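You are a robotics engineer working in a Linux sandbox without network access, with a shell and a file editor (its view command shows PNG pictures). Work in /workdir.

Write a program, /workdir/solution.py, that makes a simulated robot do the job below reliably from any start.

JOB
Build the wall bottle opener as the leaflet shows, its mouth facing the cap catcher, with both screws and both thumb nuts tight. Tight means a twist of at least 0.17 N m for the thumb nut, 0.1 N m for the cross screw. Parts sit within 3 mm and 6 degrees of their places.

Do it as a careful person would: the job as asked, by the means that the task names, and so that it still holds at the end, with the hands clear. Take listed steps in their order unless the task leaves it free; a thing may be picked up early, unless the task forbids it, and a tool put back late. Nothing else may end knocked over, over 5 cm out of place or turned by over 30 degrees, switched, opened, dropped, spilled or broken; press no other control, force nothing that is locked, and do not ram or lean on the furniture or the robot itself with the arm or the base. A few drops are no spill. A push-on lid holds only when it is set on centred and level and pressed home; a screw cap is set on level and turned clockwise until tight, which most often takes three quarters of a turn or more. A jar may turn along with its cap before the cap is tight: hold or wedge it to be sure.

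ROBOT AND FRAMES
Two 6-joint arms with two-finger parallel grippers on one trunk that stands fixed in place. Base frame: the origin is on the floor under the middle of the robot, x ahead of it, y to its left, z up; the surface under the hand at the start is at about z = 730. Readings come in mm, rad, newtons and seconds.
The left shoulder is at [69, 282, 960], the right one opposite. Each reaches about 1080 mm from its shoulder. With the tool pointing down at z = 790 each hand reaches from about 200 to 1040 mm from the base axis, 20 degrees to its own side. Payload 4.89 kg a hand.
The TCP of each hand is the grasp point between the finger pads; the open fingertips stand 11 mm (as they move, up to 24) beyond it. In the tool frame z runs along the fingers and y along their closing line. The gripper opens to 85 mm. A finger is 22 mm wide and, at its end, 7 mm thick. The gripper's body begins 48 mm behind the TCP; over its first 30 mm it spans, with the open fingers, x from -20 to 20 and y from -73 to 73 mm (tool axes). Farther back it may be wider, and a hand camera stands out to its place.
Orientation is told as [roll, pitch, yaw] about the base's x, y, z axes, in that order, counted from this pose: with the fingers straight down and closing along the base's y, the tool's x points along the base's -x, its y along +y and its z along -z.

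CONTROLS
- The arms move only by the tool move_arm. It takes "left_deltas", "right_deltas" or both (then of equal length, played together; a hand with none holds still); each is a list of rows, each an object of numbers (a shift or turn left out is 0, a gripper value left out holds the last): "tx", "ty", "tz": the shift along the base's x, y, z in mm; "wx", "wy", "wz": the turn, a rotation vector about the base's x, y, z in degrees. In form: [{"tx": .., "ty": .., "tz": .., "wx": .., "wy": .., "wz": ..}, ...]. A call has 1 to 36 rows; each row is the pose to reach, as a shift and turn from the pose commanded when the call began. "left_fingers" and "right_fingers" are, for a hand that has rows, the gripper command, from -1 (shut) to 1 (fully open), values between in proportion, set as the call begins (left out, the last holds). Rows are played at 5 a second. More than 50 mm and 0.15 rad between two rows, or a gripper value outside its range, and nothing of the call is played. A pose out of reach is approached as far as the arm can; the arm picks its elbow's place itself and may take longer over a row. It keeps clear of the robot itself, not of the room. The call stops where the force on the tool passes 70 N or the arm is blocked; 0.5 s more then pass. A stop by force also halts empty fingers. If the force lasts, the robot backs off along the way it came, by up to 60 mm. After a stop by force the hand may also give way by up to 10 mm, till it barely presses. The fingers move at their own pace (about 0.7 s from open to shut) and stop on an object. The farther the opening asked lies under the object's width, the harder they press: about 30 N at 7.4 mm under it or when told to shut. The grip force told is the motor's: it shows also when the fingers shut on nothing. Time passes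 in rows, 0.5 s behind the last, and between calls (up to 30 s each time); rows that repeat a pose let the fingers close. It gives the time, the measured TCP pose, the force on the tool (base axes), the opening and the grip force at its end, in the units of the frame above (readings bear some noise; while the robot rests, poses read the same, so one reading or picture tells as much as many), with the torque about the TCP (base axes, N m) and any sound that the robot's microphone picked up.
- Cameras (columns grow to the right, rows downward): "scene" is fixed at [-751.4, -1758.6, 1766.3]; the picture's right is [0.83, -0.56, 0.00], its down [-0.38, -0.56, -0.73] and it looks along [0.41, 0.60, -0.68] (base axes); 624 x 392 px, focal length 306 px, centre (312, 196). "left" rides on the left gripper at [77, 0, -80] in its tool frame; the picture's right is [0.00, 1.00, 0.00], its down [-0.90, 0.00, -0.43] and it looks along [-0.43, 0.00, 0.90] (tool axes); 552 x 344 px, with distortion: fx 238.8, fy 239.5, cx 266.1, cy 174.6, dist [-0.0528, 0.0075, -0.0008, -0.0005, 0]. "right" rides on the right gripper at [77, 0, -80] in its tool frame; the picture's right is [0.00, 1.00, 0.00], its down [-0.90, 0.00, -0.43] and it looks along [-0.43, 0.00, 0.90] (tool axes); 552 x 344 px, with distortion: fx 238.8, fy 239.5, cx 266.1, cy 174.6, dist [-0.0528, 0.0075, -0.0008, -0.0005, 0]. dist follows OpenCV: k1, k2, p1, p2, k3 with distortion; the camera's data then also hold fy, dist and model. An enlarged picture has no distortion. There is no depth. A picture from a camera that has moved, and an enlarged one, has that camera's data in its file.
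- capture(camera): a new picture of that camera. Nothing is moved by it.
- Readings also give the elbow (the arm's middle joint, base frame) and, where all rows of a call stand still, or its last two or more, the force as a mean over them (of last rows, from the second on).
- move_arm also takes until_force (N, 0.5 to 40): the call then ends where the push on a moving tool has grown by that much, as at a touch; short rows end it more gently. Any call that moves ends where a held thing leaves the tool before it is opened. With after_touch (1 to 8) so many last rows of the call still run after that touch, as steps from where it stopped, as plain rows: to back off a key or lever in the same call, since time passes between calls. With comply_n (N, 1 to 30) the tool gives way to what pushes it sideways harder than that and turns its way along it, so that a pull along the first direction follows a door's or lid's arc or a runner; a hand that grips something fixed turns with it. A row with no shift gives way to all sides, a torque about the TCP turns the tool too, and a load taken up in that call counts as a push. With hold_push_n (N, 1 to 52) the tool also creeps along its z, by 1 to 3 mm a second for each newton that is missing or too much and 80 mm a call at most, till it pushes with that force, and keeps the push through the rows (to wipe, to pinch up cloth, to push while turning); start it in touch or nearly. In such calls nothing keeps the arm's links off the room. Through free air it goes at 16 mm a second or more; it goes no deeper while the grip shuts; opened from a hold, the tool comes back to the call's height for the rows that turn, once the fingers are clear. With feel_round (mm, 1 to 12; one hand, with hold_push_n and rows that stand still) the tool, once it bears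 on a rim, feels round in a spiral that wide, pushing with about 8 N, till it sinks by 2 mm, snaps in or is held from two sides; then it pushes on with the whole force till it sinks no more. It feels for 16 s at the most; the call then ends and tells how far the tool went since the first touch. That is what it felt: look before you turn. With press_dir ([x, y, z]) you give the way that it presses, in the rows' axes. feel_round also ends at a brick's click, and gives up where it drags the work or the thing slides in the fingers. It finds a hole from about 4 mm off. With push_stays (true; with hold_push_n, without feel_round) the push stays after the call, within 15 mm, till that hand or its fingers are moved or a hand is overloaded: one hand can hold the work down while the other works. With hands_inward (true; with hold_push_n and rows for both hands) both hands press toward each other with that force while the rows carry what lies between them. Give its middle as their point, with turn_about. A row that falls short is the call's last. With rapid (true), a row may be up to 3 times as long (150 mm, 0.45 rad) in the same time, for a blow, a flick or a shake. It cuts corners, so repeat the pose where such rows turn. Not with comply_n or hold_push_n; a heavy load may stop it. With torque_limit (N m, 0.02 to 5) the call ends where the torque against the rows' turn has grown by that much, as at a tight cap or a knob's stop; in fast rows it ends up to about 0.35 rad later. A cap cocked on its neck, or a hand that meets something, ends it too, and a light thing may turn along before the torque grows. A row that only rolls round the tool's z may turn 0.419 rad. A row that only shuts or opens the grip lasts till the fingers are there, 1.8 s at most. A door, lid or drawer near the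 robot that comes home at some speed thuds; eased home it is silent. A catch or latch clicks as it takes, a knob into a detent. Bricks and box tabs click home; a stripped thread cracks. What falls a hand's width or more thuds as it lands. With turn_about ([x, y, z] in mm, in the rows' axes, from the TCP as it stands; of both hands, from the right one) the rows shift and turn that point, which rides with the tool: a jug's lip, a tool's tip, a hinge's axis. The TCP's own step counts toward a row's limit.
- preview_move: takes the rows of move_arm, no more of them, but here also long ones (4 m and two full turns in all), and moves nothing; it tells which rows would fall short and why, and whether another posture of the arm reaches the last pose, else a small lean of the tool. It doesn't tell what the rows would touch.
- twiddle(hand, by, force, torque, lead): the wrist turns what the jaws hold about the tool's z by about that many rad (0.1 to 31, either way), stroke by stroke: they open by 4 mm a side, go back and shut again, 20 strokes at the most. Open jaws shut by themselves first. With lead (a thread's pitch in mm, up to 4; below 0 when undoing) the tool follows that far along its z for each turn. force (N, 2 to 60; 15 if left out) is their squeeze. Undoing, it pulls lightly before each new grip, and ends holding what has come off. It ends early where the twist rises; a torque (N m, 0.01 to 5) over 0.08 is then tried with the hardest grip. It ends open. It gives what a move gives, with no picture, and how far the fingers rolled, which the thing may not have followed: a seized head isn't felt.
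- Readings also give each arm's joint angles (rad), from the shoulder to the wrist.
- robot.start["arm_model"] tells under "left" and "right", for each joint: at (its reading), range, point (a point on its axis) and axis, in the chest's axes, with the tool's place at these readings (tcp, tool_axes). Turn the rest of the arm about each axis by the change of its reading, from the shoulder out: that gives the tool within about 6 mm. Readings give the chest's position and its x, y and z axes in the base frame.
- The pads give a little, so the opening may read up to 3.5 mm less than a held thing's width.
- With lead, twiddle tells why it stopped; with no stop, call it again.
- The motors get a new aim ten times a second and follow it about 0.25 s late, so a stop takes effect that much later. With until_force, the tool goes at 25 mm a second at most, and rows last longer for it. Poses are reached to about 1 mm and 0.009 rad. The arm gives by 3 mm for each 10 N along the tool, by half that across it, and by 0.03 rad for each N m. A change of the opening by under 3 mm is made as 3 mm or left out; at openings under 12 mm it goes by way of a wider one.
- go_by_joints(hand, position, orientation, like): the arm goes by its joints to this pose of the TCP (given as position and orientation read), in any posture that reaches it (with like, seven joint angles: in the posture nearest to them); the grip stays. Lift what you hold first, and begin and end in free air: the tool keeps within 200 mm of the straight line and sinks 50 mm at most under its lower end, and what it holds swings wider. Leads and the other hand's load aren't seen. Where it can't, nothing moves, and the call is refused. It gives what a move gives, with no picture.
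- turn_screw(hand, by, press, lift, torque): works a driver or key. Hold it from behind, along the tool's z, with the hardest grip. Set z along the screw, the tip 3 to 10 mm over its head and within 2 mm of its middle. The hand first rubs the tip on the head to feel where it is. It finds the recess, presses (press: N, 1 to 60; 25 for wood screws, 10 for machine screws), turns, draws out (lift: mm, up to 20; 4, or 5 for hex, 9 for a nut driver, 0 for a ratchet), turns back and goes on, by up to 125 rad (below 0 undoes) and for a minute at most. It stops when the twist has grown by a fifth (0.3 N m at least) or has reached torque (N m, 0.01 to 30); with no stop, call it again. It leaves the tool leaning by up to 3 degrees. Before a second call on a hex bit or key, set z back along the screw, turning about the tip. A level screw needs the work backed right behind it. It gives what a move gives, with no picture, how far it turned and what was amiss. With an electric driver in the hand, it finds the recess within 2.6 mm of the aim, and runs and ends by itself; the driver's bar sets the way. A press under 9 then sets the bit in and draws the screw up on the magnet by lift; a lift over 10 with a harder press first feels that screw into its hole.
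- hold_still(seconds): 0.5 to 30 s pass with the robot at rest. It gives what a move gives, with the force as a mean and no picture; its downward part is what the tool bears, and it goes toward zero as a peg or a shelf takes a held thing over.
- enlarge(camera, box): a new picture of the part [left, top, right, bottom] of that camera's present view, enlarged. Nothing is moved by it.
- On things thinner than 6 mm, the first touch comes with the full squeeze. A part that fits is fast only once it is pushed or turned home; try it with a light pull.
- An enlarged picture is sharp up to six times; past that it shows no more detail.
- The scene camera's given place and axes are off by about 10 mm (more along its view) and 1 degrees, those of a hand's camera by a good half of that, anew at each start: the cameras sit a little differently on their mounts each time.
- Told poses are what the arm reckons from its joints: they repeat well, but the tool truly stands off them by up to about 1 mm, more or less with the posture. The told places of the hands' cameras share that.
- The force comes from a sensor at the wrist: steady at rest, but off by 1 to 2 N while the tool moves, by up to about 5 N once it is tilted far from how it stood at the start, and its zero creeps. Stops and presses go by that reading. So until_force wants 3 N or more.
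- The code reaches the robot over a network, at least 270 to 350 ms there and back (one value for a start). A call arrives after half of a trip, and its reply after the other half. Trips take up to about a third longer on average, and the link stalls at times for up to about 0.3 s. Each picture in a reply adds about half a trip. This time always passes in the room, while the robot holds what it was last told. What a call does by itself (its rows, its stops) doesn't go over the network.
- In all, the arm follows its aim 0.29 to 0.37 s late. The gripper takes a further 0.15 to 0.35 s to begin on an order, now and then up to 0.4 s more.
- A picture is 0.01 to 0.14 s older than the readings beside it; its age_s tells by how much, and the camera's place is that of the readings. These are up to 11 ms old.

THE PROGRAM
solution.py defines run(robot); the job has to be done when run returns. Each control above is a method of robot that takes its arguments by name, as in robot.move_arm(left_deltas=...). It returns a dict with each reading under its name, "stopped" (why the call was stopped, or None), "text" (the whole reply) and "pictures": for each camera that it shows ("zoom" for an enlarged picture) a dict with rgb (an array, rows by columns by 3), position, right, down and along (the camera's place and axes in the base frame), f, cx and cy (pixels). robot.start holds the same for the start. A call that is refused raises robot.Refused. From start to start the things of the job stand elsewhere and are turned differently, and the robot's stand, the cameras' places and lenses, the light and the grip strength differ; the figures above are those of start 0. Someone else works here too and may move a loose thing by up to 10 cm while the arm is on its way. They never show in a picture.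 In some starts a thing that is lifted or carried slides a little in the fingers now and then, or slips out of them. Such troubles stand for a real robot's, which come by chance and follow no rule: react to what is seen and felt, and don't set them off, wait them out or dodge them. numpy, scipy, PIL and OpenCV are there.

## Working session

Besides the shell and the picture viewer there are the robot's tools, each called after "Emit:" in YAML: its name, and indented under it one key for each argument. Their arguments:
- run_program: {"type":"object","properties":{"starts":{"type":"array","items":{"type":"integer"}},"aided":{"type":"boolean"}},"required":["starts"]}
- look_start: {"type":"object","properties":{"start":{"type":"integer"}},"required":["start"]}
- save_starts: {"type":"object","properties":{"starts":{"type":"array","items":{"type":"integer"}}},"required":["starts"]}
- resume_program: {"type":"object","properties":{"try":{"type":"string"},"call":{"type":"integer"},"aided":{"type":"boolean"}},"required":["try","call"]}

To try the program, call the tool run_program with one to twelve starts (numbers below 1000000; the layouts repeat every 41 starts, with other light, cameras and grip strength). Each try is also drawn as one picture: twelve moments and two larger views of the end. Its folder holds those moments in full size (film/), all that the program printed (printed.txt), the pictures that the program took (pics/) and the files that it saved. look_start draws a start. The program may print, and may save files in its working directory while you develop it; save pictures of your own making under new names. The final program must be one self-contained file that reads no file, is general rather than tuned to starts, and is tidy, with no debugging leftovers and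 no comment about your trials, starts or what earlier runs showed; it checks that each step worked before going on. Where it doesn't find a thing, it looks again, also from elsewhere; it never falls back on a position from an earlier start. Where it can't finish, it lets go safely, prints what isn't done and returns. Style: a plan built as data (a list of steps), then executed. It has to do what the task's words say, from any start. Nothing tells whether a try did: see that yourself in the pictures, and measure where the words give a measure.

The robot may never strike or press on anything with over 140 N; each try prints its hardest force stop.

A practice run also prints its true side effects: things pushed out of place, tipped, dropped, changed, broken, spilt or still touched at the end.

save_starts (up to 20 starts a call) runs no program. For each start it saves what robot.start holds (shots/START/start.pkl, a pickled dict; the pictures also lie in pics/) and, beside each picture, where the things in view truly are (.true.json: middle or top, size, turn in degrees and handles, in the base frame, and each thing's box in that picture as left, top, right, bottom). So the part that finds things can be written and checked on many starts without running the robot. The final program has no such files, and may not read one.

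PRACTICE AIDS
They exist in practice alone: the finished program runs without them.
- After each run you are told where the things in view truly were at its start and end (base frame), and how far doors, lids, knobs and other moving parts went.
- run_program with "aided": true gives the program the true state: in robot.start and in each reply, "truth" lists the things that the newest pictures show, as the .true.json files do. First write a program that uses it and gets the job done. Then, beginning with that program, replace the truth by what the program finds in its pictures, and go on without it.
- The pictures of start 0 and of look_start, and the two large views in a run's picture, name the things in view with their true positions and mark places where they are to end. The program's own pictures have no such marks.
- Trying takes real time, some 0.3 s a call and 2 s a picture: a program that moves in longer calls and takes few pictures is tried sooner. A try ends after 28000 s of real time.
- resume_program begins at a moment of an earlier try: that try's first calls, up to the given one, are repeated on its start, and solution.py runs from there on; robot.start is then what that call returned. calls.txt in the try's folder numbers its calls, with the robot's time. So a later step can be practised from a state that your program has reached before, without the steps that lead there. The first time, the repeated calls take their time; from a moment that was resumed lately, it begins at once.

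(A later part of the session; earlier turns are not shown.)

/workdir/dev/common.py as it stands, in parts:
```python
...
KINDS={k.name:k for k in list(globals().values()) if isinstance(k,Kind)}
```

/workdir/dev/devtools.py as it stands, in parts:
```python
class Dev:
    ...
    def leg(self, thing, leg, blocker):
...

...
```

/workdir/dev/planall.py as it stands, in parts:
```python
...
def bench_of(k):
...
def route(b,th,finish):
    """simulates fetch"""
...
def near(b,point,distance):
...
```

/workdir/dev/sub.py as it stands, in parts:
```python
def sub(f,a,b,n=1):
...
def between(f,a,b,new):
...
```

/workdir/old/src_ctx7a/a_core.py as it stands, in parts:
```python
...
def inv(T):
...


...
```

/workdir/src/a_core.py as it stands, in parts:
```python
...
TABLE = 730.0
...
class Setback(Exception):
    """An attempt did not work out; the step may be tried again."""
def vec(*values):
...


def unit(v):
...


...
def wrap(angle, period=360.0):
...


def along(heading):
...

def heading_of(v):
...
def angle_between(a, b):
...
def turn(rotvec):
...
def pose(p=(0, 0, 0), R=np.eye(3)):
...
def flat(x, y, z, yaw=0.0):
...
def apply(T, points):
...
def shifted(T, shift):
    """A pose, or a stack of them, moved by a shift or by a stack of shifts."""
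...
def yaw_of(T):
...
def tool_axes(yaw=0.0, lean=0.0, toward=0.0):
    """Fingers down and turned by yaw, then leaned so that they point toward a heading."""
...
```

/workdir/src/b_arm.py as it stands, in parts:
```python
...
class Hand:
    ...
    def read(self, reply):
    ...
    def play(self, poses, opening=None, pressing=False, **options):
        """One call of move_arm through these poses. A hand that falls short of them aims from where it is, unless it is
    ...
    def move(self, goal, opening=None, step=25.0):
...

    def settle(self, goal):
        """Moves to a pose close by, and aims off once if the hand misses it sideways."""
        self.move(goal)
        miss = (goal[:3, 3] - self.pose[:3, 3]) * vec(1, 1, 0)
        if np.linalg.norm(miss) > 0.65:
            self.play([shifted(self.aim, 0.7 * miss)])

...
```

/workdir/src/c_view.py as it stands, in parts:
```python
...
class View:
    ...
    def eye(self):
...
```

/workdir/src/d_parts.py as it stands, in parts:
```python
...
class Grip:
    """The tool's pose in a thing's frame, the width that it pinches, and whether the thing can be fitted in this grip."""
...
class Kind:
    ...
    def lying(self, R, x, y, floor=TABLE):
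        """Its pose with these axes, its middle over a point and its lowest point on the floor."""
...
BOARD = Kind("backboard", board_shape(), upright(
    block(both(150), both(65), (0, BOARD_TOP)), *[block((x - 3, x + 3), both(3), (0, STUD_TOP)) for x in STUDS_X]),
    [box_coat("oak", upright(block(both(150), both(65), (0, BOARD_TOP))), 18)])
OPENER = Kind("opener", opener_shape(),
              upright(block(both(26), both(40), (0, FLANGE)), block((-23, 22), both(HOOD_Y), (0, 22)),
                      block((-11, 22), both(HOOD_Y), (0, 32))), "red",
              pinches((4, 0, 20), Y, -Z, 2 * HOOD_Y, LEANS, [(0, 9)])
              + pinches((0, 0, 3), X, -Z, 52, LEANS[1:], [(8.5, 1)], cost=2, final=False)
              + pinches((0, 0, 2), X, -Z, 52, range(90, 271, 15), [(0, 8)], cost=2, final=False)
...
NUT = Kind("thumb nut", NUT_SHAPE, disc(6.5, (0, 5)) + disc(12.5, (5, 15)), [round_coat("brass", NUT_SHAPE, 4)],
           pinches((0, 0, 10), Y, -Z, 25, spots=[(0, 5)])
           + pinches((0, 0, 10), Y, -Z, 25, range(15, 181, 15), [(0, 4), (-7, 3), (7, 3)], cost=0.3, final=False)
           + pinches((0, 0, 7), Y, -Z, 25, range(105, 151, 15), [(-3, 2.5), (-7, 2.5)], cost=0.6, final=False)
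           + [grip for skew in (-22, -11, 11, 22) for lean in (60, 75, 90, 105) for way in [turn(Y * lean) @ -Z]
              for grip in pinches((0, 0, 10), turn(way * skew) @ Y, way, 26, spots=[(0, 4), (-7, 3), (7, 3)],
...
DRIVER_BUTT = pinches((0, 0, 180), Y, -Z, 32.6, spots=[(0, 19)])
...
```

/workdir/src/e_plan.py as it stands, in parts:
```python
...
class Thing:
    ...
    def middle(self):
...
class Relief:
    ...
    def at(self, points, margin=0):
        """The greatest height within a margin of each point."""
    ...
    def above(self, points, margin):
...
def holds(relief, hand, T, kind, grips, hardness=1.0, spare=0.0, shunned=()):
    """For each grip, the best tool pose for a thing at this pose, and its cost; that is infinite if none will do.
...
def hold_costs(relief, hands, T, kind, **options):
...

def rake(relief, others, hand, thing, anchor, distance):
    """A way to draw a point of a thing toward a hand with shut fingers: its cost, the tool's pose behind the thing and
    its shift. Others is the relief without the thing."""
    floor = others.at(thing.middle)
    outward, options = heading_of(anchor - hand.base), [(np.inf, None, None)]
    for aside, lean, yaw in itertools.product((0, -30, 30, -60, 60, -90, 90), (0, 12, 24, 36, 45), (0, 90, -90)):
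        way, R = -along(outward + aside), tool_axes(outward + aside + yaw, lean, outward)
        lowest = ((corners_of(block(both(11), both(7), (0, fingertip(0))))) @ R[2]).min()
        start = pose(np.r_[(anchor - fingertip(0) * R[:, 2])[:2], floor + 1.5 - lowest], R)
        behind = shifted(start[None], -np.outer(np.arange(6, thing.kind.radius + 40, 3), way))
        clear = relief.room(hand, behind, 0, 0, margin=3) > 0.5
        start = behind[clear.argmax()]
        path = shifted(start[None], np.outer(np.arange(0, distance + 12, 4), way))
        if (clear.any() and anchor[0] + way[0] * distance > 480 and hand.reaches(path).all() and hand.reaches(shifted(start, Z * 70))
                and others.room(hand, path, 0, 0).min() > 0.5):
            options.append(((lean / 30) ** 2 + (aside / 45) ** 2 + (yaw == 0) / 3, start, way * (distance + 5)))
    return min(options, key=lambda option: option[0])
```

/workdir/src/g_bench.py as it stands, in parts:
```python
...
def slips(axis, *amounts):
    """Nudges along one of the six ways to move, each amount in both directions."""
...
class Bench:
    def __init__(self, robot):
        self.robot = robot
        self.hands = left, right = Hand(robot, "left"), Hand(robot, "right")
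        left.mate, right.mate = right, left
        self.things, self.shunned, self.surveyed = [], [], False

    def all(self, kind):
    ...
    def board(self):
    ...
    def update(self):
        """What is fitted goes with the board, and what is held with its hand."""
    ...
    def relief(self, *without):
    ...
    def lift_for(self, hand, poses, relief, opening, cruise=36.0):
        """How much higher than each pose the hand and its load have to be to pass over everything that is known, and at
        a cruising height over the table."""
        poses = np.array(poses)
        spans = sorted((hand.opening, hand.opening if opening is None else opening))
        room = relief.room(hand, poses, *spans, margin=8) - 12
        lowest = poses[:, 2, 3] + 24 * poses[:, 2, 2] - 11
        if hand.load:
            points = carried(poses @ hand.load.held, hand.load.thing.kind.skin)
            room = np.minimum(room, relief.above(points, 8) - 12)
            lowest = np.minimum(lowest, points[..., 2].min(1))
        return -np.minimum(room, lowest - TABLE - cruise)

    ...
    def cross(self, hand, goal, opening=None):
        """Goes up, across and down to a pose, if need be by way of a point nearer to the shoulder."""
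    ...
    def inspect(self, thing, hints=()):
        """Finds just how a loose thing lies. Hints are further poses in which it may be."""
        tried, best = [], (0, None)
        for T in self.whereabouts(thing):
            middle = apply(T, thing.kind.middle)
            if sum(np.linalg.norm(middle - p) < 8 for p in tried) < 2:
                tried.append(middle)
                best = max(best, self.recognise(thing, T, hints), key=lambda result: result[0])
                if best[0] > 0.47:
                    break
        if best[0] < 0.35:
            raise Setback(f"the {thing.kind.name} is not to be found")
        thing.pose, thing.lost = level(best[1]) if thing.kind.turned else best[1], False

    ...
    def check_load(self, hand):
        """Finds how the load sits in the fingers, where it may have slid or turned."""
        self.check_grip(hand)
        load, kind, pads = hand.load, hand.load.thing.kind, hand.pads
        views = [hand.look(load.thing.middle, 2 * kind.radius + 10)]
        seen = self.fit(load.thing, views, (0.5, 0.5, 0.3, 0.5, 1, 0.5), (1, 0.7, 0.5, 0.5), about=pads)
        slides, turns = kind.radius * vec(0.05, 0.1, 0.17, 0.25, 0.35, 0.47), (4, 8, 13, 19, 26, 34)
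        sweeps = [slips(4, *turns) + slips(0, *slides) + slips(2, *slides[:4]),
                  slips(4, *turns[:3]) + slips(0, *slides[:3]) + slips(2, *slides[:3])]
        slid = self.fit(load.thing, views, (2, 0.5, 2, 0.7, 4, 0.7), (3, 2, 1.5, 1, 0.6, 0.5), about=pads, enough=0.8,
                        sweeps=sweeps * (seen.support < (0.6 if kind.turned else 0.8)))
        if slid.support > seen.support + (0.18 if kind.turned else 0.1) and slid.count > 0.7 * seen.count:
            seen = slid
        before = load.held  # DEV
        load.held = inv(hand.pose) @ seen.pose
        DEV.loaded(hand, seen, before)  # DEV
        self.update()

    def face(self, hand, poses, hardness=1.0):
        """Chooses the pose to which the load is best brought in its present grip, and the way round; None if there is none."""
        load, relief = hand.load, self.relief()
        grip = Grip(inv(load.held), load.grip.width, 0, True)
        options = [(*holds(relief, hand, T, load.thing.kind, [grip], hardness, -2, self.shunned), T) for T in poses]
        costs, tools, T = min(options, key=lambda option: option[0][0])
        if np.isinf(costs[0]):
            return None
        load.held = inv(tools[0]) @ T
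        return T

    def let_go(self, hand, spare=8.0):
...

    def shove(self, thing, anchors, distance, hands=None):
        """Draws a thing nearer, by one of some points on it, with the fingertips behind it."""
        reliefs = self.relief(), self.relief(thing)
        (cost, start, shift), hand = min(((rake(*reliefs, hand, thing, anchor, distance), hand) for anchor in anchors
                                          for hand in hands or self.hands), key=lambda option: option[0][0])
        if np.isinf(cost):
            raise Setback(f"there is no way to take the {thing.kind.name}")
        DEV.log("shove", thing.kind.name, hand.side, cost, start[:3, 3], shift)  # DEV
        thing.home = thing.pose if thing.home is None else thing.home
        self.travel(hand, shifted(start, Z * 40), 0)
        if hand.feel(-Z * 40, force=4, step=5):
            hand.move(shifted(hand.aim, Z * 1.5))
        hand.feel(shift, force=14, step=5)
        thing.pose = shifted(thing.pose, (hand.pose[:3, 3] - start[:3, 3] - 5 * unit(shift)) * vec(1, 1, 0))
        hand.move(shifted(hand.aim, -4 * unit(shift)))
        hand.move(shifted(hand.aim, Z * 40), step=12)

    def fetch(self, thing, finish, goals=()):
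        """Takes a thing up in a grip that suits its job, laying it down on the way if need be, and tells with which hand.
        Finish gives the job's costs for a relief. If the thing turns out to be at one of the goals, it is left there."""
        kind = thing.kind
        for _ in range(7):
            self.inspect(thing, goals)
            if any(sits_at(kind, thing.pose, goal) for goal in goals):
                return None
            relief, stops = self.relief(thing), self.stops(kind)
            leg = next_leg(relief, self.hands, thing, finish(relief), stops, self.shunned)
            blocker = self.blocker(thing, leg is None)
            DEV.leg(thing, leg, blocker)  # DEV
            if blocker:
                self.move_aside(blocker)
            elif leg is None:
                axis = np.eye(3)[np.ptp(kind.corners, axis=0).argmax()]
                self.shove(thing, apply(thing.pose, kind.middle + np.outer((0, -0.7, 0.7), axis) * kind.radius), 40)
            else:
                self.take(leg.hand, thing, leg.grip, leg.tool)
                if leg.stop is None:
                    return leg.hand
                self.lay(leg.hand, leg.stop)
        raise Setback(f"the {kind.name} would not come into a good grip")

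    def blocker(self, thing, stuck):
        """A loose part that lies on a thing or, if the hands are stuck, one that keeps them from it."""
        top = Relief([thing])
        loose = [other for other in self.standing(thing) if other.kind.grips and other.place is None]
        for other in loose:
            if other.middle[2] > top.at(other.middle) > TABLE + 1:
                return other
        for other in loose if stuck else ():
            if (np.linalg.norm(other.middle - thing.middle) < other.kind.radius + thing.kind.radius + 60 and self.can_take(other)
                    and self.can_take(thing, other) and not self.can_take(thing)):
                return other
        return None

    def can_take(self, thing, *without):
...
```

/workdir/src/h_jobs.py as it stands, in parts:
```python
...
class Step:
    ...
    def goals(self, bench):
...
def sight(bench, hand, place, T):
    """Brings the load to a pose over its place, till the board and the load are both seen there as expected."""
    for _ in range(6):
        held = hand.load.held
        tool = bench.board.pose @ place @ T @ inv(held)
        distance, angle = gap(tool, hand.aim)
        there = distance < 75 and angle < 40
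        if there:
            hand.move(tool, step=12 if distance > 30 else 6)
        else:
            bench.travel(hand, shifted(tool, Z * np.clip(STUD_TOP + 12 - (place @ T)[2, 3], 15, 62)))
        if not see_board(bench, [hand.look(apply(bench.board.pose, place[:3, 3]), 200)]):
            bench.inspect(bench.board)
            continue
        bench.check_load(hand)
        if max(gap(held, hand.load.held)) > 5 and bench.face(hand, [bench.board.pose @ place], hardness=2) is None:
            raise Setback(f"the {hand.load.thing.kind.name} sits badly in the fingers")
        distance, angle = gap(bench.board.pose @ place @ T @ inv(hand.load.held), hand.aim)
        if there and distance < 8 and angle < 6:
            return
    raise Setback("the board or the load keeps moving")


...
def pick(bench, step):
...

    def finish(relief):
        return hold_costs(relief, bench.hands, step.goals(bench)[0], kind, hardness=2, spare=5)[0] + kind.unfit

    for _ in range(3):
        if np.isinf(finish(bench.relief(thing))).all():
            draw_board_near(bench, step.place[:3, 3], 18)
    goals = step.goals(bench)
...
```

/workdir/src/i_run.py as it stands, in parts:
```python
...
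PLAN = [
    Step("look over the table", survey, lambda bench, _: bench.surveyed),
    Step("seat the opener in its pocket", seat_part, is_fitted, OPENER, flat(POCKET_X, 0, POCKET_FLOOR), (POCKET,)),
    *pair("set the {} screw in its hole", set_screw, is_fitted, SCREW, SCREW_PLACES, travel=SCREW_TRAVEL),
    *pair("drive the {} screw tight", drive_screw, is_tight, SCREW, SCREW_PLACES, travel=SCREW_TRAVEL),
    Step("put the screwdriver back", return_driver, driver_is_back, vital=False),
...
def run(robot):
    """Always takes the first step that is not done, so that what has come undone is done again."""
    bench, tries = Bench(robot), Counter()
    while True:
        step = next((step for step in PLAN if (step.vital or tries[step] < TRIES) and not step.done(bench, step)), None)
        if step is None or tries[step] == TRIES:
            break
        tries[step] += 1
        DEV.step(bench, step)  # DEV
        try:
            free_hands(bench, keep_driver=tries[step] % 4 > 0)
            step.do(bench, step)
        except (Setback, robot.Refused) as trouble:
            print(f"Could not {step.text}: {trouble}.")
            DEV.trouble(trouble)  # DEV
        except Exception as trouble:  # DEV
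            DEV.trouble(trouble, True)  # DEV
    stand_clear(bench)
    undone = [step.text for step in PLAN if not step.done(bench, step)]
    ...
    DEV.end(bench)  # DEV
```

View /workdir/pics/a.png

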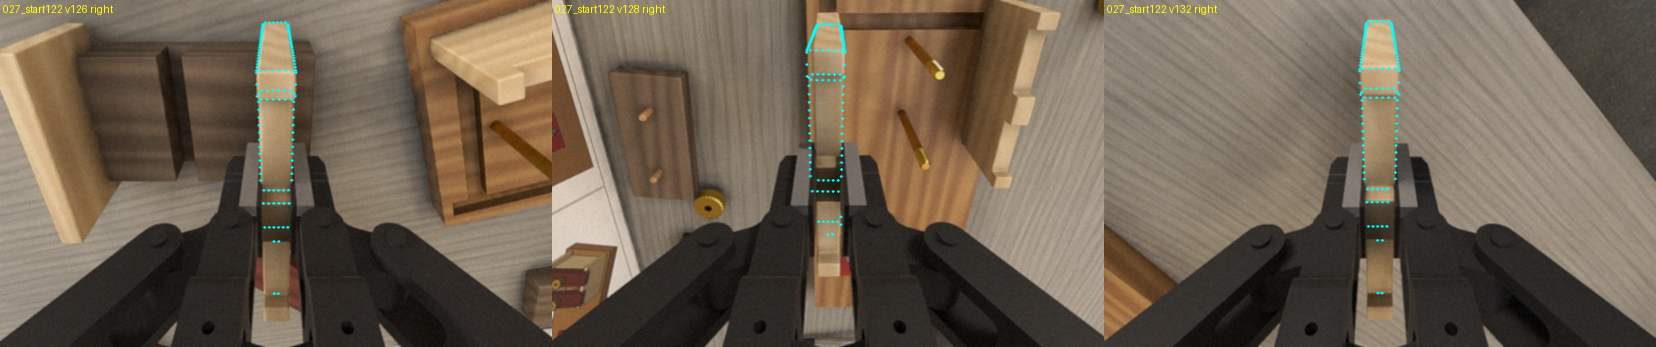

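```bash
cd /workdir && python3 - <<'E'
exec(open('/workdir/dev/sub.py').read())
sub('g','slips(0, *slides) + slips(2, *slides[:4]),','slips(0, *slides) + slips(2, *slides),')
sub('g','''            room = np.minimum(room, relief.above(points, 8) - 12)
''','''            room = np.minimum(room, relief.above(points, 8) - (12 if hand.load.grip in DRIVER_BUTT else 22))
''')
sub('g','''                if best[0] > 0.47:''','''                if best[0] > (0.7 if thing.kind is BOARD else 0.47):''')
sub('g','''        grip = Grip(inv(load.held), load.grip.width, 0, True)
''','''        grip = Grip(inv(load.held), load.grip.width, 0, True)
        if load.thing.kind.turned and len(poses) == 1:
            poses = [poses[0] @ flat(0, 0, 0, spin) for spin in (0, 4, 7.5, 11)]
''')
sub('b','''    def settle(self, goal):''','''    def approach(self, goal, step):
        """Moves to a pose among other things, and goes back if it touches one."""
        start = self.aim
        if self.play(self.between(start, goal, step), until_force=9)["stopped"]:
            self.move(start)
            raise Setback(f"the {self.side} hand met something on its way")

    def settle(self, goal):''')
sub('h','''            hand.move(tool, step=12 if distance > 30 else 6)''','''            hand.approach(tool, step=6)''')
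E
sed -n 1,200p dev/planall.py | head -60; cat src/a_core.py | sed -n 1,100p
```

```text
exec(open('/workdir/dev/common.py').read()); os.chdir('/tmp'); exec(open('/workdir/dev/devtools.py').read()); os.chdir('/workdir')
import json
class Rb: pass
TR=pickle.load(open('dev/truth9.pkl','rb'))
def bench_of(k):
    r=Rb(); r.start=pickle.load(open(f'shots/{k}/start.pkl','rb'))
    b=Bench(r); DEV.truth={}
    for f in glob.glob(f'shots/{k}/pics/*.true.json'):
        tr=json.load(open(f)); DEV.note(dict(truth=tr if isinstance(tr,list) else tr['things']))
    DEV.note(dict(truth=TR.get(k,[]))); b.things=DEV.things()
    return b
def route(b,th,finish):
    """simulates fetch"""
    kind=th.kind; txt=''
    for _ in range(5):
        relief=b.relief(th); stops=b.stops(kind)
        leg=next_leg(relief,b.hands,th,finish(relief),stops)
        r=b.blocker(th,leg is None)
        if r: txt+=f'(aside {r.kind.name})'; r.pose=r.kind.lying(turn(r.kind.rests[0]),*b.free_spots(r.kind)[0]); continue
        if leg is None:
            axis=np.eye(3)[np.ptp(kind.corners,axis=0).argmax()]
            cost,start,shift=min((rake(b.relief(),relief,h,th,a,40) for a in apply(th.pose,kind.middle+np.outer((0,-.7,.7),axis)*kind.radius) for h in b.hands),key=lambda o:o[0])
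            if np.isinf(cost): return txt+f'FAIL{np.round(th.middle)}'
            txt+='(shove)'; th.pose=shifted(th.pose,shift-5*unit(shift)); continue
        a=angle_between(leg.tool[:3,2],-Z)
        txt+=f"{leg.hand.side[0]}{a:.0f}"+('' if leg.stop is None else '*')
        if leg.stop is None: return txt
        th.pose=next(t for s,t in stops if s is leg.stop)
    return txt+'LOOP'
def near(b,point,distance):
    hand=min(b.hands,key=lambda h:np.linalg.norm(apply(b.board.pose,point)-h.base))
    cost,start,shift=min((rake(b.relief(),b.relief(b.board),hand,b.board,a,distance) for a in apply(b.board.pose,[point+X*x for x in (0,-25,25,-50,50)])),key=lambda o:o[0])
    if np.isinf(cost): return '(BOARDFAIL)'
    b.board.pose=shifted(b.board.pose,shift-5*unit(shift)); b.update()
    return f'(board{cost:.1f})'
if __name__=='__main__':
  rng=np.random.default_rng(int(os.environ.get('SEED',0)))
  for k in (map(int,sys.argv[1:]) if sys.argv[1:] else range(41)):
    b=bench_of(k)
    for t in b.things:
        if t.kind in (SCREW,NUT): t.pose=pose(t.middle,turn(Z*rng.uniform(0,360)))@pose(-t.middle)@t.pose
    out=[]; t0=time.time()
    for step in PLAN:
        if step.do is return_driver and b.all(DRIVER):
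            d=b.all(DRIVER)[0]; home=d.pose; txt=''
            for least in (8,2,2,None):
                spares=np.array([[driving_spare(b,h.mate)] for h in b.hands])
                if least and spares.max()<least: txt+=near(b,X*POCKET_X,min(18-spares.max(),35))
            costs=np.where(spares>=0,np.maximum(24-spares,0)/4,np.inf)+DRIVER.unfit
            out.append(f'drv{spares.ravel()[::-1]}:'+txt+route(b,d,lambda _:costs)); d.pose=home
        if step.kind is None or step.do is drive_screw: continue
        kind=step.kind
        th=min((t for t in b.all(kind) if t.place is None),key=lambda t:t.middle[0],default=None)
        if th is None: continue
        finish=lambda relief:hold_costs(relief,b.hands,step.goals(b)[0],kind,hardness=2,spare=5)[0]+kind.unfit
        r=''
        for _ in range(3):
            if np.isinf(finish(b.relief(th))).all(): r+=near(b,step.place[:3,3],18)
        r+=route(b,th,finish)
        if '(' in r or 'FAIL' in r or r.count('*')>1: out.append(kind.name[:3]+':'+r)
"""Builds the wall bottle opener: opener, screws, catcher panels, slats and thumb nuts, in the leaflet's order."""
import itertools
from collections import Counter
from contextlib import suppress
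from dataclasses import dataclass, field
from functools import cached_property

import cv2
import numpy as np
from numpy.linalg import inv
from scipy import ndimage
from scipy.spatial.transform import Rotation

# ---------------------------------------------------------------------------------------------------------------------
# Poses (4 x 4 matrices, mm and degrees)
# ---------------------------------------------------------------------------------------------------------------------

TABLE = 730.0
X, Y, Z = np.eye(3)
TOOL_DOWN = np.diag([-1.0, 1.0, -1.0])


class Setback(Exception):
    """An attempt did not work out; the step may be tried again."""


def vec(*values):
    return np.array(values, float)


def unit(v):
    return v / np.maximum(np.linalg.norm(v, axis=-1, keepdims=True), 1e-12)


def dot(a, b):
    return (a * b).sum(-1)


def wrap(angle, period=360.0):
    return (angle + period / 2) % period - period / 2


def along(heading):
    return vec(np.cos(np.radians(heading)), np.sin(np.radians(heading)), 0)


def heading_of(v):
    return np.degrees(np.arctan2(v[1], v[0]))


def angle_between(a, b):
    return np.degrees(np.arccos(np.clip(unit(a) @ unit(b), -1, 1)))


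def turn(rotvec):
    return Rotation.from_rotvec(rotvec, degrees=True).as_matrix()


def rotvec_of(R):
    return Rotation.from_matrix(R).as_rotvec(degrees=True)


def swing(a, b):
    """The least rotation that takes direction a to direction b."""
    return turn(unit(np.cross(a, b)) * angle_between(a, b))


def pose(p=(0, 0, 0), R=np.eye(3)):
    T = np.eye(4)
    T[:3, :3], T[:3, 3] = R, p
    return T


def flat(x, y, z, yaw=0.0):
    return pose((x, y, z), turn(Z * yaw))


def apply(T, points):
    return np.asarray(points, float) @ T[:3, :3].T + T[:3, 3]


def shifted(T, shift):
    """A pose, or a stack of them, moved by a shift or by a stack of shifts."""
    change = np.zeros(np.shape(shift)[:-1] + (4, 4))
    change[..., :3, 3] = shift
    return T + change


def yaw_of(T):
    return heading_of(T[:3, 0])


def tool_axes(yaw=0.0, lean=0.0, toward=0.0):
    """Fingers down and turned by yaw, then leaned so that they point toward a heading."""
    return turn(-lean * along(toward + 90)) @ turn(Z * yaw) @ TOOL_DOWN


def gap(A, B):
    """The distance and the angle between two poses."""
    return np.linalg.norm(A[:3, 3] - B[:3, 3]), np.linalg.norm(rotvec_of(A[:3, :3] @ B[:3, :3].T))
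```

```bash
cd /workdir && python3 - <<'E'
exec(open('/workdir/dev/sub.py').read())
between('g','''        load, relief = hand.load, self.relief()
        grip = Grip(inv(load.held)''','''    def let_go(''','''        load, kind, relief = hand.load, hand.load.thing.kind, self.relief()
        grips = [Grip(flat(0, 0, 0, spin) @ inv(load.held), load.grip.width, 0, True)
                 for spin in ((0, 4, 7.5, 11) if kind.turned else (0,))]
        options = [(cost, tool, T) for T in poses
                   for cost, tool in zip(*holds(relief, hand, T, kind, grips, hardness, -2, self.shunned))]
        cost, tool, T = min(options, key=lambda option: option[0])
        if np.isinf(cost):
            return None
        load.held = inv(tool) @ T
        return T

''')
E
grep -n "def let_go" src/g_bench.py; sed -n '/def face/,/def let_go/p' src/g_bench.py
cat > dev/tbeside.py <<'E'
import sys; args=sys.argv[1:]; sys.argv=['x']; __name__='x'
exec(open('/workdir/dev/planall.py').read())
rng=np.random.default_rng(1); out=Counter()
for i in range(int(args[1])):
    k=int(rng.integers(41)); b=bench_of(k); kind=KINDS[args[0]]
    ths=b.all(kind)
    if not ths: continue
    th=ths[0]; op=b.all(OPENER)[0]; op.place=PLAN[1].place; b.update()
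    step=next(s for s in PLAN if s.kind is kind)
    if kind is NUT:
        for s in PLAN[7:12]: next(t for t in b.all(s.kind) if t.place is None).place=s.place
    finish=lambda relief:hold_costs(relief,b.hands,step.goals(b)[0],kind,hardness=2,spare=5)[0]+kind.unfit
    for _ in range(3):
        if np.isinf(finish(b.relief(th))).all(): near(b,step.place[:3,3],18)
    relief=b.relief(th); a=rng.uniform(0,360); R=turn(Z*rng.uniform(0,360))@turn(kind.rests[0]); p=apply(b.board.pose,(rng.uniform(-130,130),0,0))[:2]
    while relief.at(apply(kind.lying(R,*p),kind.skin)).max()>TABLE: p=p+along(a)[:2]*0.5
    th.pose=kind.lying(R,*(p+along(a)[:2]*rng.uniform(0,5)))
    r=route(b,th,finish); out['FAIL' if 'FAIL' in r or 'LOOP' in r else 'shove' if 'shove' in r else 'ok']+=1
    if 'FAIL' in r or 'LOOP' in r: print(k,r,apply(inv(b.board.pose),th.middle).round(),round(wrap(heading_of(th.pose[:3,2])-yaw_of(b.board.pose))),flush=True)
print(out)
E
(timeout 500 python3 dev/tbeside.py screw 60 > /tmp/o1 2>&1 &  timeout 500 python3 dev/tbeside.py "thumb nut" 40 > /tmp/o2 2>&1; wait; cat /tmp/o1 /tmp/o2)
```

```text
467:    def let_go(self, hand, spare=8.0):
    def face(self, hand, poses, hardness=1.0):
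        """Chooses the pose to which the load is best brought in its present grip, and the way round; None if there is none."""
        load, kind, relief = hand.load, hand.load.thing.kind, self.relief()
        grips = [Grip(flat(0, 0, 0, spin) @ inv(load.held), load.grip.width, 0, True)
                 for spin in ((0, 4, 7.5, 11) if kind.turned else (0,))]
        options = [(cost, tool, T) for T in poses
                   for cost, tool in zip(*holds(relief, hand, T, kind, grips, hardness, -2, self.shunned))]
        cost, tool, T = min(options, key=lambda option: option[0])
        if np.isinf(cost):
            return None
        load.held = inv(tool) @ T
        return T

    def let_go(self, hand, spare=8.0):
19 FAIL[ 788. -192.  734.] [138.  74.   4.] 144
20 (shove)(shove)(shove)(shove)l15*LOOP [-105.  263.    4.] -129
1 FAIL[746. 208. 734.] [-158.  -22.    4.] -107
37 (shove)FAIL[670. 156. 734.] [-156.  -48.    4.] 0
1 (shove)(shove)FAIL[839.  90. 734.] [-40.  71.   4.] -57
14 (shove)(shove)(shove)(shove)(shove)LOOP [139. -89.   4.] 125
14 FAIL[800. -22. 734.] [  2. -75.   4.] 29
36 FAIL[813. -32. 734.] [ 62. -75.   4.] -150
10 FAIL[746. -58. 734.] [ 78. -75.   4.] 63
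10 FAIL[657. -80. 734.] [-13. -77.   4.] 46
1 FAIL[783. 209. 734.] [-159.   15.    4.] -127
28 FAIL[585. 277. 734.] [-106.   73.    4.] 39
1 FAIL[ 723. -111.  734.] [161. -45.   4.] -115
29 FAIL[693. -49. 734.] [-39.  76.   4.] -45
40 FAIL[ 834. -156.  734.] [160.  17.   4.] -20
2 FAIL[ 673. -122.  734.] [71. 76.  4.] -18
17 FAIL[ 791. -204.  734.] [161. -23.   4.] -138
4 (shove)FAIL[697. -73. 734.] [ 73. -71.   4.] 80
28 FAIL[637. 130. 734.] [-52. -73.   4.] -29
31 FAIL[852. 186. 734.] [-116.   75.    4.] -93
37 FAIL[ 738. -161.  734.] [161.  20.   4.] -164
26 (shove)(shove)(shove)(shove)(shove)LOOP [127. -79.   4.] 135
34 FAIL[737. 254. 734.] [-164.   13.    4.] 34
25 (shove)(shove)(shove)(shove)l0*LOOP [139. 197.   4.] -152
33 FAIL[512.  59. 734.] [-79. -76.   4.] 144
14 FAIL[966. -74. 734.] [-161.  -15.    4.] -5
21 FAIL[ 707. -107.  734.] [ 88. -72.   4.] 172
24 (shove)(shove)(shove)FAIL[558. 148. 734.] [ 64. -74.   4.] 45
1 FAIL[840.  25. 734.] [25. 72.  4.] 146
28 FAIL[560. 278. 734.] [-132.   74.    4.] 49
29 FAIL[711. 104. 734.] [-25. -78.   4.] 25
11 (shove)FAIL[520. -44. 734.] [112.  80.   4.] 58
39 FAIL[905. 142. 734.] [-51.  74.   4.] 136
24 FAIL[498. -67. 734.] [-103.   73.    4.] 118
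17 FAIL[891.  21. 734.] [-65.  73.   4.] 169
Counter({'FAIL': 35, 'ok': 18, 'shove': 7})
37 FAIL[710. 166. 738.] [-166.   -8.    8.] 90
1 FAIL[848.   6. 738.] [44. 80.  8.] 90
20 FAIL[883.  37. 738.] [109. -79.   8.] -84
14 FAIL[970. -73. 738.] [-165.  -15.    8.] 177
Counter({'ok': 36, 'FAIL': 4})
```

```bash
cd /workdir && python3 - <<'E'
exec(open('/workdir/dev/sub.py').read())
sub('e','''def rake(relief, others, hand, thing, anchor, distance):
    """A way to draw a point of a thing toward a hand with shut fingers: its cost, the tool's pose behind the thing and
    its shift. Others is the relief without the thing."""''','''def rake(relief, others, hand, thing, anchor, distance, toward=None):
    """A way to shift a point of a thing with shut fingers, toward a heading or else toward the hand: its cost, the tool's
    pose behind the thing and its shift. Others is the relief without the thing."""''')
sub('e','''    for aside, lean, yaw in itertools.product((0, -30, 30, -60, 60, -90, 90), (0, 12, 24, 36, 45), (0, 90, -90)):
        way, R = -along(outward + aside), tool_axes(outward + aside + yaw, lean, outward)
''','''    asides, ahead = ((0, -30, 30, -60, 60, -90, 90), outward + 180) if toward is None else ((0, -30, 30), toward)
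    for aside, lean, yaw in itertools.product(asides, (0, 12, 24, 36, 45), (0, 90, -90)):
        way, R = along(ahead + aside), tool_axes(outward + wrap(ahead + aside - outward, 180) + yaw, lean, outward)
''')
sub('g','''    def shove(self, thing, anchors, distance, hands=None):
        """Draws a thing nearer, by one of some points on it, with the fingertips behind it."""''','''    def shove(self, thing, anchors, distance, hands=None, toward=None):
        """Shifts a thing by one of some points on it, with the fingertips behind it: toward a heading, or else nearer."""''')
sub('g','rake(*reliefs, hand, thing, anchor, distance), hand)','rake(*reliefs, hand, thing, anchor, distance, toward), hand)')
sub('g','''            elif leg is None:
                axis = np.eye(3)[np.ptp(kind.corners, axis=0).argmax()]
                self.shove(thing, apply(thing.pose, kind.middle + np.outer((0, -0.7, 0.7), axis) * kind.radius), 40)
''','''            elif leg is None:
                self.dislodge(thing)
''')
sub('g','''    def blocker(self, thing, stuck):''','''    def dislodge(self, thing):
        """Shifts a thing that the hands cannot get at or, if it lies against the board, pushes the board away from it."""
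        kind, board, half = thing.kind, self.board, BOARD.corners.max(0) * vec(1, 1, 0)
        point = apply(inv(board.pose), thing.middle) * vec(1, 1, 0)
        inward = np.clip(point, -half, half) - point
        if 0 < np.linalg.norm(inward) < kind.radius + 25 and self.can_take(thing, board):
            beside = point + np.outer((-40, 40, -70, 70), np.cross(Z, unit(inward)))
            with suppress(Setback):
                self.shove(board, apply(board.pose, np.clip(beside, -0.85 * half, 0.85 * half)), 22,
                           toward=yaw_of(board.pose) + heading_of(inward))
                return self.inspect(board)
        axis = np.eye(3)[np.ptp(kind.corners, axis=0).argmax()]
        self.shove(thing, apply(thing.pose, kind.middle + np.outer((0, -0.7, 0.7), axis) * kind.radius), 40)

    def blocker(self, thing, stuck):''')
s=open('dev/planall.py').read()
a=s.index("            axis=np.eye(3)"); c=s.index("        a=angle_between(leg.tool")
s=s[:a]+'''            def shove(t,anchors,distance,hands=None,toward=None):
                nonlocal txt
                rs=b.relief(),b.relief(t)
                cost,start,shift=min((rake(*rs,h,t,a,distance,toward) for a in anchors for h in b.hands),key=lambda o:o[0])
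                if np.isinf(cost): raise Setback('x')
                txt+=f'(shove {t.kind.name[:3]})'; t.pose=shifted(t.pose,shift-5*unit(shift)); b.update()
            b.shove=shove; b.inspect=lambda t:None
            try: b.dislodge(th)
            except Setback: return txt+f'FAIL{np.round(th.middle)}'
            continue
'''+s[c:]
open('dev/planall.py','w').write(s)
E
(timeout 550 python3 dev/tbeside.py screw 60 > /tmp/o1 2>&1 &  timeout 550 python3 dev/tbeside.py "thumb nut" 40 > /tmp/o2 2>&1; wait; cat /tmp/o1 /tmp/o2)
```

```text
Counter({'shove': 42, 'ok': 18})
Counter({'ok': 36, 'shove': 4})
```

```bash
cd /workdir && python3 - <<'E'
exec(open('/workdir/dev/sub.py').read())
sub('h','''    def finish(relief):
        return hold_costs(relief, bench.hands, step.goals(bench)[0], kind, hardness=2, spare=5)[0] + kind.unfit

    for _ in range(3):
        if np.isinf(finish(bench.relief(thing))).all():
''','''    def finish(relief, spare=5):
        return hold_costs(relief, bench.hands, step.goals(bench)[0], kind, hardness=2, spare=spare)[0] + kind.unfit

    for spare in (20 if bench.stuck else 5, 5, 5):
        if np.isinf(finish(bench.relief(thing), spare)).all():
''')
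sub('g','self.things, self.shunned, self.surveyed = [], [], False','self.things, self.shunned, self.surveyed, self.stuck = [], [], False, False')
sub('i','''        tries[step] += 1
''','''        tries[step] += 1
        bench.stuck = tries[step] % 4 == 0
''')
sub('i','keep_driver=tries[step] % 4 > 0','keep_driver=not bench.stuck')
sub('i','''    """Always takes the first step that is not done, so that what has come undone is done again."""''','''    """Always takes the first step that is not done, so that what has come undone is done again. Every fourth try at a
    step begins further back: the driver is taken anew, and the board is brought well within reach."""''')
s=open('dev/tbeside.py').read()
s=s.replace("    th.pose=kind.lying(R,*(p+along(a)[:2]*rng.uniform(0,5)))\n","""    th.pose=kind.lying(R,*(p+along(a)[:2]*rng.uniform(0,5)))
    if len(args)>2 and args[2]=='on':
        p=apply(b.board.pose,(rng.uniform(-145,145),rng.uniform(-60,60),0))[:2]
        if relief.at(apply(kind.lying(R,*p),kind.skin)).max()>TABLE+21.5: continue
        th.pose=kind.lying(R,*p,relief.at(p))
    elif len(args)>2:
        o=b.all(KINDS[args[2]])
        if not o: continue
        p=o[0].middle[:2]
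        while relief.at(apply(kind.lying(R,*p),kind.skin)).max()>TABLE: p=p+along(a)[:2]*0.5
        th.pose=kind.lying(R,*(p+along(a)[:2]*rng.uniform(0,5)))
""")
open('dev/tbeside.py','w').write(s)
E
(timeout 550 python3 dev/tbeside.py screw 70 on > /tmp/o1 2>&1 &  (timeout 270 python3 dev/tbeside.py screw 30 "panel rack"; timeout 270 python3 dev/tbeside.py screw 30 "screw block") > /tmp/o2 2>&1; wait; cat /tmp/o1 /tmp/o2)
```

```text
15 FAIL[786.   9. 754.] [99.  1. 24.] -48
14 FAIL[ 727. -105.  754.] [79.  4. 24.] -156
Counter({'ok': 50, 'shove': 8, 'FAIL': 2})
20 FAIL[ 781. -407.  734.] [-343.  -24.    4.] 63
22 FAIL[ 604. -305.  734.] [  31. -160.    4.] 80
20 FAIL[ 794. -342.  734.] [-278.  -30.    4.] -98
18 FAIL[ 727. -303.  734.] [273.  46.   4.] 64
3 FAIL[ 732. -396.  734.] [286.   8.   4.] -35
18 FAIL[ 801. -339.  734.] [305. 123.   4.] 53
6 FAIL[ 798. -351.  734.] [252.  -0.   4.] 177
10 FAIL[ 601. -225.  734.] [-100. -206.    4.] -90
Counter({'ok': 15, 'FAIL': 8, 'shove': 7})
20 FAIL[934.  95. 734.] [ 172. -123.    4.] -146
35 FAIL[834. 123. 734.] [ 88. 174.   4.] 157
30 FAIL[945. 266. 734.] [-149.  226.    4.] -134
11 FAIL[904. 234. 734.] [-290. -170.    4.] -126
17 FAIL[972.  25. 734.] [-71. 154.   4.] -48
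10 FAIL[889. 165. 734.] [268. 110.   4.] -78
26 FAIL[932. 176. 734.] [-142. -276.    4.] -142
6 FAIL[944.  -4. 734.] [-78. 181.   4.] -48
17 FAIL[981. 130. 734.] [-176.  160.    4.] 90
Counter({'FAIL': 9, 'shove': 5, 'ok': 2})
```

```bash
cd /workdir && cat dev/build.sh; python3 -c "import black" 2>&1 | tail -1; python3 -c "import pycodestyle" 2>&1 | tail -1; for f in src/*.py; do awk -v f=$(basename $f | cut -c1) 'length>120 && !/# DEV$/ {print f":"NR": "$0}' $f; done
```

```text
#!/bin/bash
cd /workdir; cat src/*.py dev/devtools.py "$@" > solution.py; python3 -m py_compile solution.py
ModuleNotFoundError: No module named 'black'
ModuleNotFoundError: No module named 'pycodestyle'
b:79:         count = max(1, int(np.ceil(max(np.linalg.norm(shift) / step, np.hypot(np.linalg.norm(lean), twist) / angle_step))))
b:142:         path = [pose(start[:3, 3] + shift, turn(Z * twist * np.sin(0.65 * i)) @ start[:3, :3]) for i, shift in zip(k, shifts)]
c:96:         """How likely each pixel is to show a material. Steel has no colour of its own: where known things cover the table
c:124:                 cv2.fillConvexPoly(mask, cv2.convexHull(np.clip(self.project(corners), -9999, 9999).round().astype(np.int32)), 1)
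c:248:     """The edges of things that are fitted together, as far as they do not hide each other. Members are pairs of a kind and
c:302:     the axes of a frame, the shape's own if none is given; with lens_slack the camera's place on its hand is found too."""
d:83: DRIVER_SHAPE = Round([(0, 0), (0.8, 0), (2.8, 2.6), (2.9, 98), (8, 98), (12.4, 103), (12.5, 123), (15.6, 140), (16.3, 190),
d:91:     """The tool's pose in a thing's frame, the width that it pinches, and whether the thing can be fitted in this grip."""
d:123:             for grip in pinches(Z * size[2] / 2 + Y * offset + way * (face @ size / 2 - 3.5), closing, -way, closing @ size,
d:188:     its bulk. Twins are the poses in which it is the same. Rests are the tilts, as rotation vectors, in which it can lie,
d:189:     topples are tilts from which it drops into the first rest, and perches are tilts in which it stays only by chance."""
d:246:             pinches((0, 0, 35), X, -Z, 10, LEANS[:3], [(0, 12)]) + pinches((0, 0, 41), X, -Z, 10, LEANS, [(0, 11)], cost=0.4)
d:258: SCREW = Kind("screw", SCREW_SHAPE, disc(3, (0, 11)) + disc(5.45, (SCREW_SHANK, SCREW_LENGTH)), [round_coat("steel", SCREW_SHAPE, 2)],
d:265:              + pinches((0, 0, 7.8), turn(Y * -SCREW_TILT) @ X, turn(Y * -SCREW_TILT) @ -Z, 15.7, LEANS, [(7.5, 2)], 4, False),
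d:279:                round_coat("black", DRIVER_SHAPE, 8, (0, 15), (123, 187)), round_coat("steel", DRIVER_SHAPE, 8, (15, 98))],
d:281:               + pinches((0, 0, 160), Y, -Z, 32.6, range(45, 136, 15), [(0, 8)], final=False), SPINS, [Y * 87.3], weight=1.2)
d:283:                     *[block((a * s, b * s), both(35), (0, 26)) for a, b in ((5.5, 42.5), (53.5, 65.5)) for s in (-1, 1)])
d:285:             [box_coat("maple", upright(*[block((x - 5, x + 5), both(50), (38, 59)) for x in (-RACK_PITCH, 0, RACK_PITCH)]), 12)])
d:290:                [(LEAFLET_LEAN, block((0, 6), both(212), (0, 295))), (pose(X * 196) @ inv(LEAFLET_LEAN), block((-6, 0), both(212), (0, 280)))],
e:12:     """Its place, in the board's frame, is set once it is fitted, and its home is where the robot first took it from. Of a
e:79:         fingers = np.concatenate([pair(FINGER, span) for span in np.linspace(width, opening, 2 + int(opening - width) // 16)])
e:84:         joints = np.stack([middle, middle - 50 * link] + [middle - 105 * link + s * elbow_side for s in (0, 45, 90, 135)], 1)
e:107:     Spare is the reach to be kept in hand; below zero it also lets the fingers graze. Shunned tool poses have failed before."""
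e:120:         costs[chosen] = (hardness * (np.degrees(np.arccos(np.clip(-tools[:, 2, 2], -1, 1))) / 45) ** 2 + 10 * skew[chosen]
e:144:     with each hand in each grip. Stops are pairs of the pose in which it is let go and the pose in which it then lies."""
e:162:     """A way to shift a point of a thing with shut fingers, toward a heading or else toward the hand: its cost, the tool's
e:175:         if (clear.any() and anchor[0] + way[0] * distance > 480 and hand.reaches(path).all() and hand.reaches(shifted(start, Z * 70))
f:13:     """A pose, the net area in the right colour that it covers, what share of its outline that is, which of the kind's rests
f:29:         alike = [thing for thing in known if thing.kind is not RACK and materials & {coat.material for coat in thing.kind.coats}
f:47:         total = sum((sample(self.maps[view][0], view.project(floor + Z * height)) for view in self.views), 0 * floor[..., :2])
f:65:         """The same for one pose, as that area and its share of what is seen. A loose part is gone over pixel by pixel."""
f:110:             views = sorted((view for view in shown if shown[view] > 0.1), key=lambda v: -shown[v] ** 2 * v.scale(centre))[:4]
f:112:                 rests, poses = zip(*[(i, T) for i, rest in enumerate(self.kind.rests + self.kind.perches) for T in self.seeds(patch, rest, views)])
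f:113:                 guesses = [Guess(T, *self.cover(T, views), rest, views) for rest, T in zip(rests, self.climb(np.array(poses), views, spread))]
g:66:         return next((t for t in self.all(kind) if t.place is not None and np.allclose(t.place[:2, 3], place[:2, 3])), None)
g:148:         """Fits a thing to pictures, leaving out what other things hide; the board counts with the parts on it. The slack counts about the base's axes through
g:157:         near = [other for other in self.things if other not in (thing, *parts) and other.kind is not LEAFLET and not other.lost
g:175:         """Shifts each picture's camera till the board lies right in it, so that the pictures agree on what is near it."""
g:196:         for yaw, lean, offset, extra in itertools.product(range(-135, 136, 45), (0, 15, 30, 42), (25, -20), (0, 45, 100)):
g:199:             found.append((lean / 20 + abs(yaw) / 150 + extra / 40 + (offset < 0) / 2 + 2 * failures(T, self.shunned), T))
g:206:         """Has the other hand's camera see a point from the side, as square as it can to how this hand's camera sees it."""
g:215:                 options.append(((wrap(heading - seen_along - 90, 180) / 30) ** 2 + abs(lean - 25) / 13 + abs(distance - 400) / 100
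g:230:         for hand in sorted((hand for hand in self.hands if not hand.load), key=lambda h: np.linalg.norm(point - h.base)):
g:235:                 for T in (next((T for T, s in zip(poses, sights) if angle_between(s, sights[0]) > 34), poses[-1]), poses[0]):
g:253:             fits = [self.fit(thing, guess.views, (8, 8, 0, 0, 0, 6), (8, 5, 3, 2, 1.5, 1), guess.pose) for guess in guesses]
g:265:         yield from (guesses[0].pose for guesses in self.sightings(thing, views, (last[:2] - reach, last[:2] + reach))[:3])
g:283:         """Looks closely at a thing that is thought to lie at a rough pose: how well it shows there, and in which pose."""
g:306:             seen = self.fit(thing, views, slack, reaches, start, flat(*apply(start, kind.middle), yaw_of(start)), sweeps)
g:381:         height = heights[np.argmax(self.lift_for(hand, shifted(tool, -np.outer(heights, way)), self.relief(), MAX_OPENING) <= 0)]
g:384:         seen = self.fit(thing, [hand.look(thing.middle, 2 * kind.radius + 16)], (3, 3, 0.2, 0, 0, 5), (4, 2.5, 1.5, 1, 0.6))
g:391:                         if relief.room(hand, tool[None], grip.width, grip.width + spare, margin=3)[0] > 0), grip.width + 6)
g:455:         """Chooses the pose to which the load is best brought in its present grip, and the way round; None if there is none."""
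g:485:         """Shifts a thing by one of some points on it, with the fingertips behind it: toward a heading, or else nearer."""
g:487:         (cost, start, shift), hand = min(((rake(*reliefs, hand, thing, anchor, distance, toward), hand) for anchor in anchors
g:502:         """Takes a thing up in a grip that suits its job, laying it down on the way if need be, and tells with which hand.
g:503:         Finish gives the job's costs for a relief. If the thing turns out to be at one of the goals, it is left there."""
g:525:         """Shifts a thing that the hands cannot get at or, if it lies against the board, pushes the board away from it."""
g:546:             if (np.linalg.norm(other.middle - thing.middle) < other.kind.radius + thing.kind.radius + 60 and self.can_take(other)
g:559:         """Holds a load out to the other hand, which looks at it from the side. Tells in which of some grips that hand is to
g:568:                 R = np.column_stack([giver.sign * Y, -Z, -giver.sign * X]) @ np.array([across, down, np.cross(across, down)])
g:591:         """Passes a load in mid air to the other hand, in one of some grips, with the hands leaning toward each other."""
g:598:             seen = self.fit(thing, [view], (1, 1, 0.3, 0.2, 0.2, 0.2), (4, 3, 2, 1, 0.7), about=taker.pose @ pose(Z * 35))
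h:14:     """An opening that a part's foot has to enter: the height of its rim over the part's place, the foot's half sizes, the
h:15:     tilts that put one corner ahead along x and y, the height at which the part counts as in, and the corners that may lead."""
h:38:         return [shifted(bench.board.pose @ self.place, Z * h) for h in np.linspace(self.travel, 0, 4 if self.travel else 1)]
h:62:     bench.things.append(Thing(LEAFLET, flat(KEEP_OUT[0] if leaflet.lost else leaflet.pose[0, 3] - 15, KEEP_OUT[1] + 210, TABLE)))
h:150:     """How far the load's highest corner is above a height over its place. Close to that the load is looked at, for it may
h:178:         return 100 * (hand.reaches(ends).all() and room > 1) + 10 * hand.reaches(ends, 20).all() - ends[0, 2, 2] + min(room, 10) / 10
h:195:     """Gets the load into a close recess, by turns corner first and straight down, till it is seen to be in all round."""
h:222:             if over(bench, hand, place)[2, 3] < 1.8 and (hand.load.thing.kind.turned or highest(bench, hand, place) < 3.2):
h:234:     thing = min((t for t in bench.all(kind) if t.place is None), key=lambda t: (not t.lost, t.home is None, t.middle[0]))
h:252:     """Looks whether a part is in its place, and tells how far above it; if it is not, the part counts as loose again."""
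h:261:     seen = max((bench.fit(thing, views, (2, 2, 2, 4, 4, 4), reaches, T) for T in goals), key=lambda f: f.support * f.count)
h:264:     if seen.support < (0.3 if thing.kind.turned else 0.5) or not any(sits_at(thing.kind, seen.pose, goal) for goal in goals):
h:308:     """Gets the driver into the fingers, from behind, of a hand that reaches the screws. The other hand gives it that way,
h:340:         hand = bench.fetch(driver, lambda relief: hold_costs(relief, bench.hands, driver.home, DRIVER)[0], [driver.home])
h:398:         screw.tight = "twist" in (reply["stopped"] or "") and -1 < over(bench, hand, step.place)[2, 3] - SCREW_LENGTH < 7.3
i:16:     return [Step(text.format(which), do, done, kind, place, *more, **named) for which, place in zip(("first", "second"), places)]
i:30:     *pair("run the {} thumb nut tight", fit_nut, is_tight, NUT, [flat(x, 0, SLAT_TOP) for x in STUDS_X], travel=NUT_TRAVEL,
```

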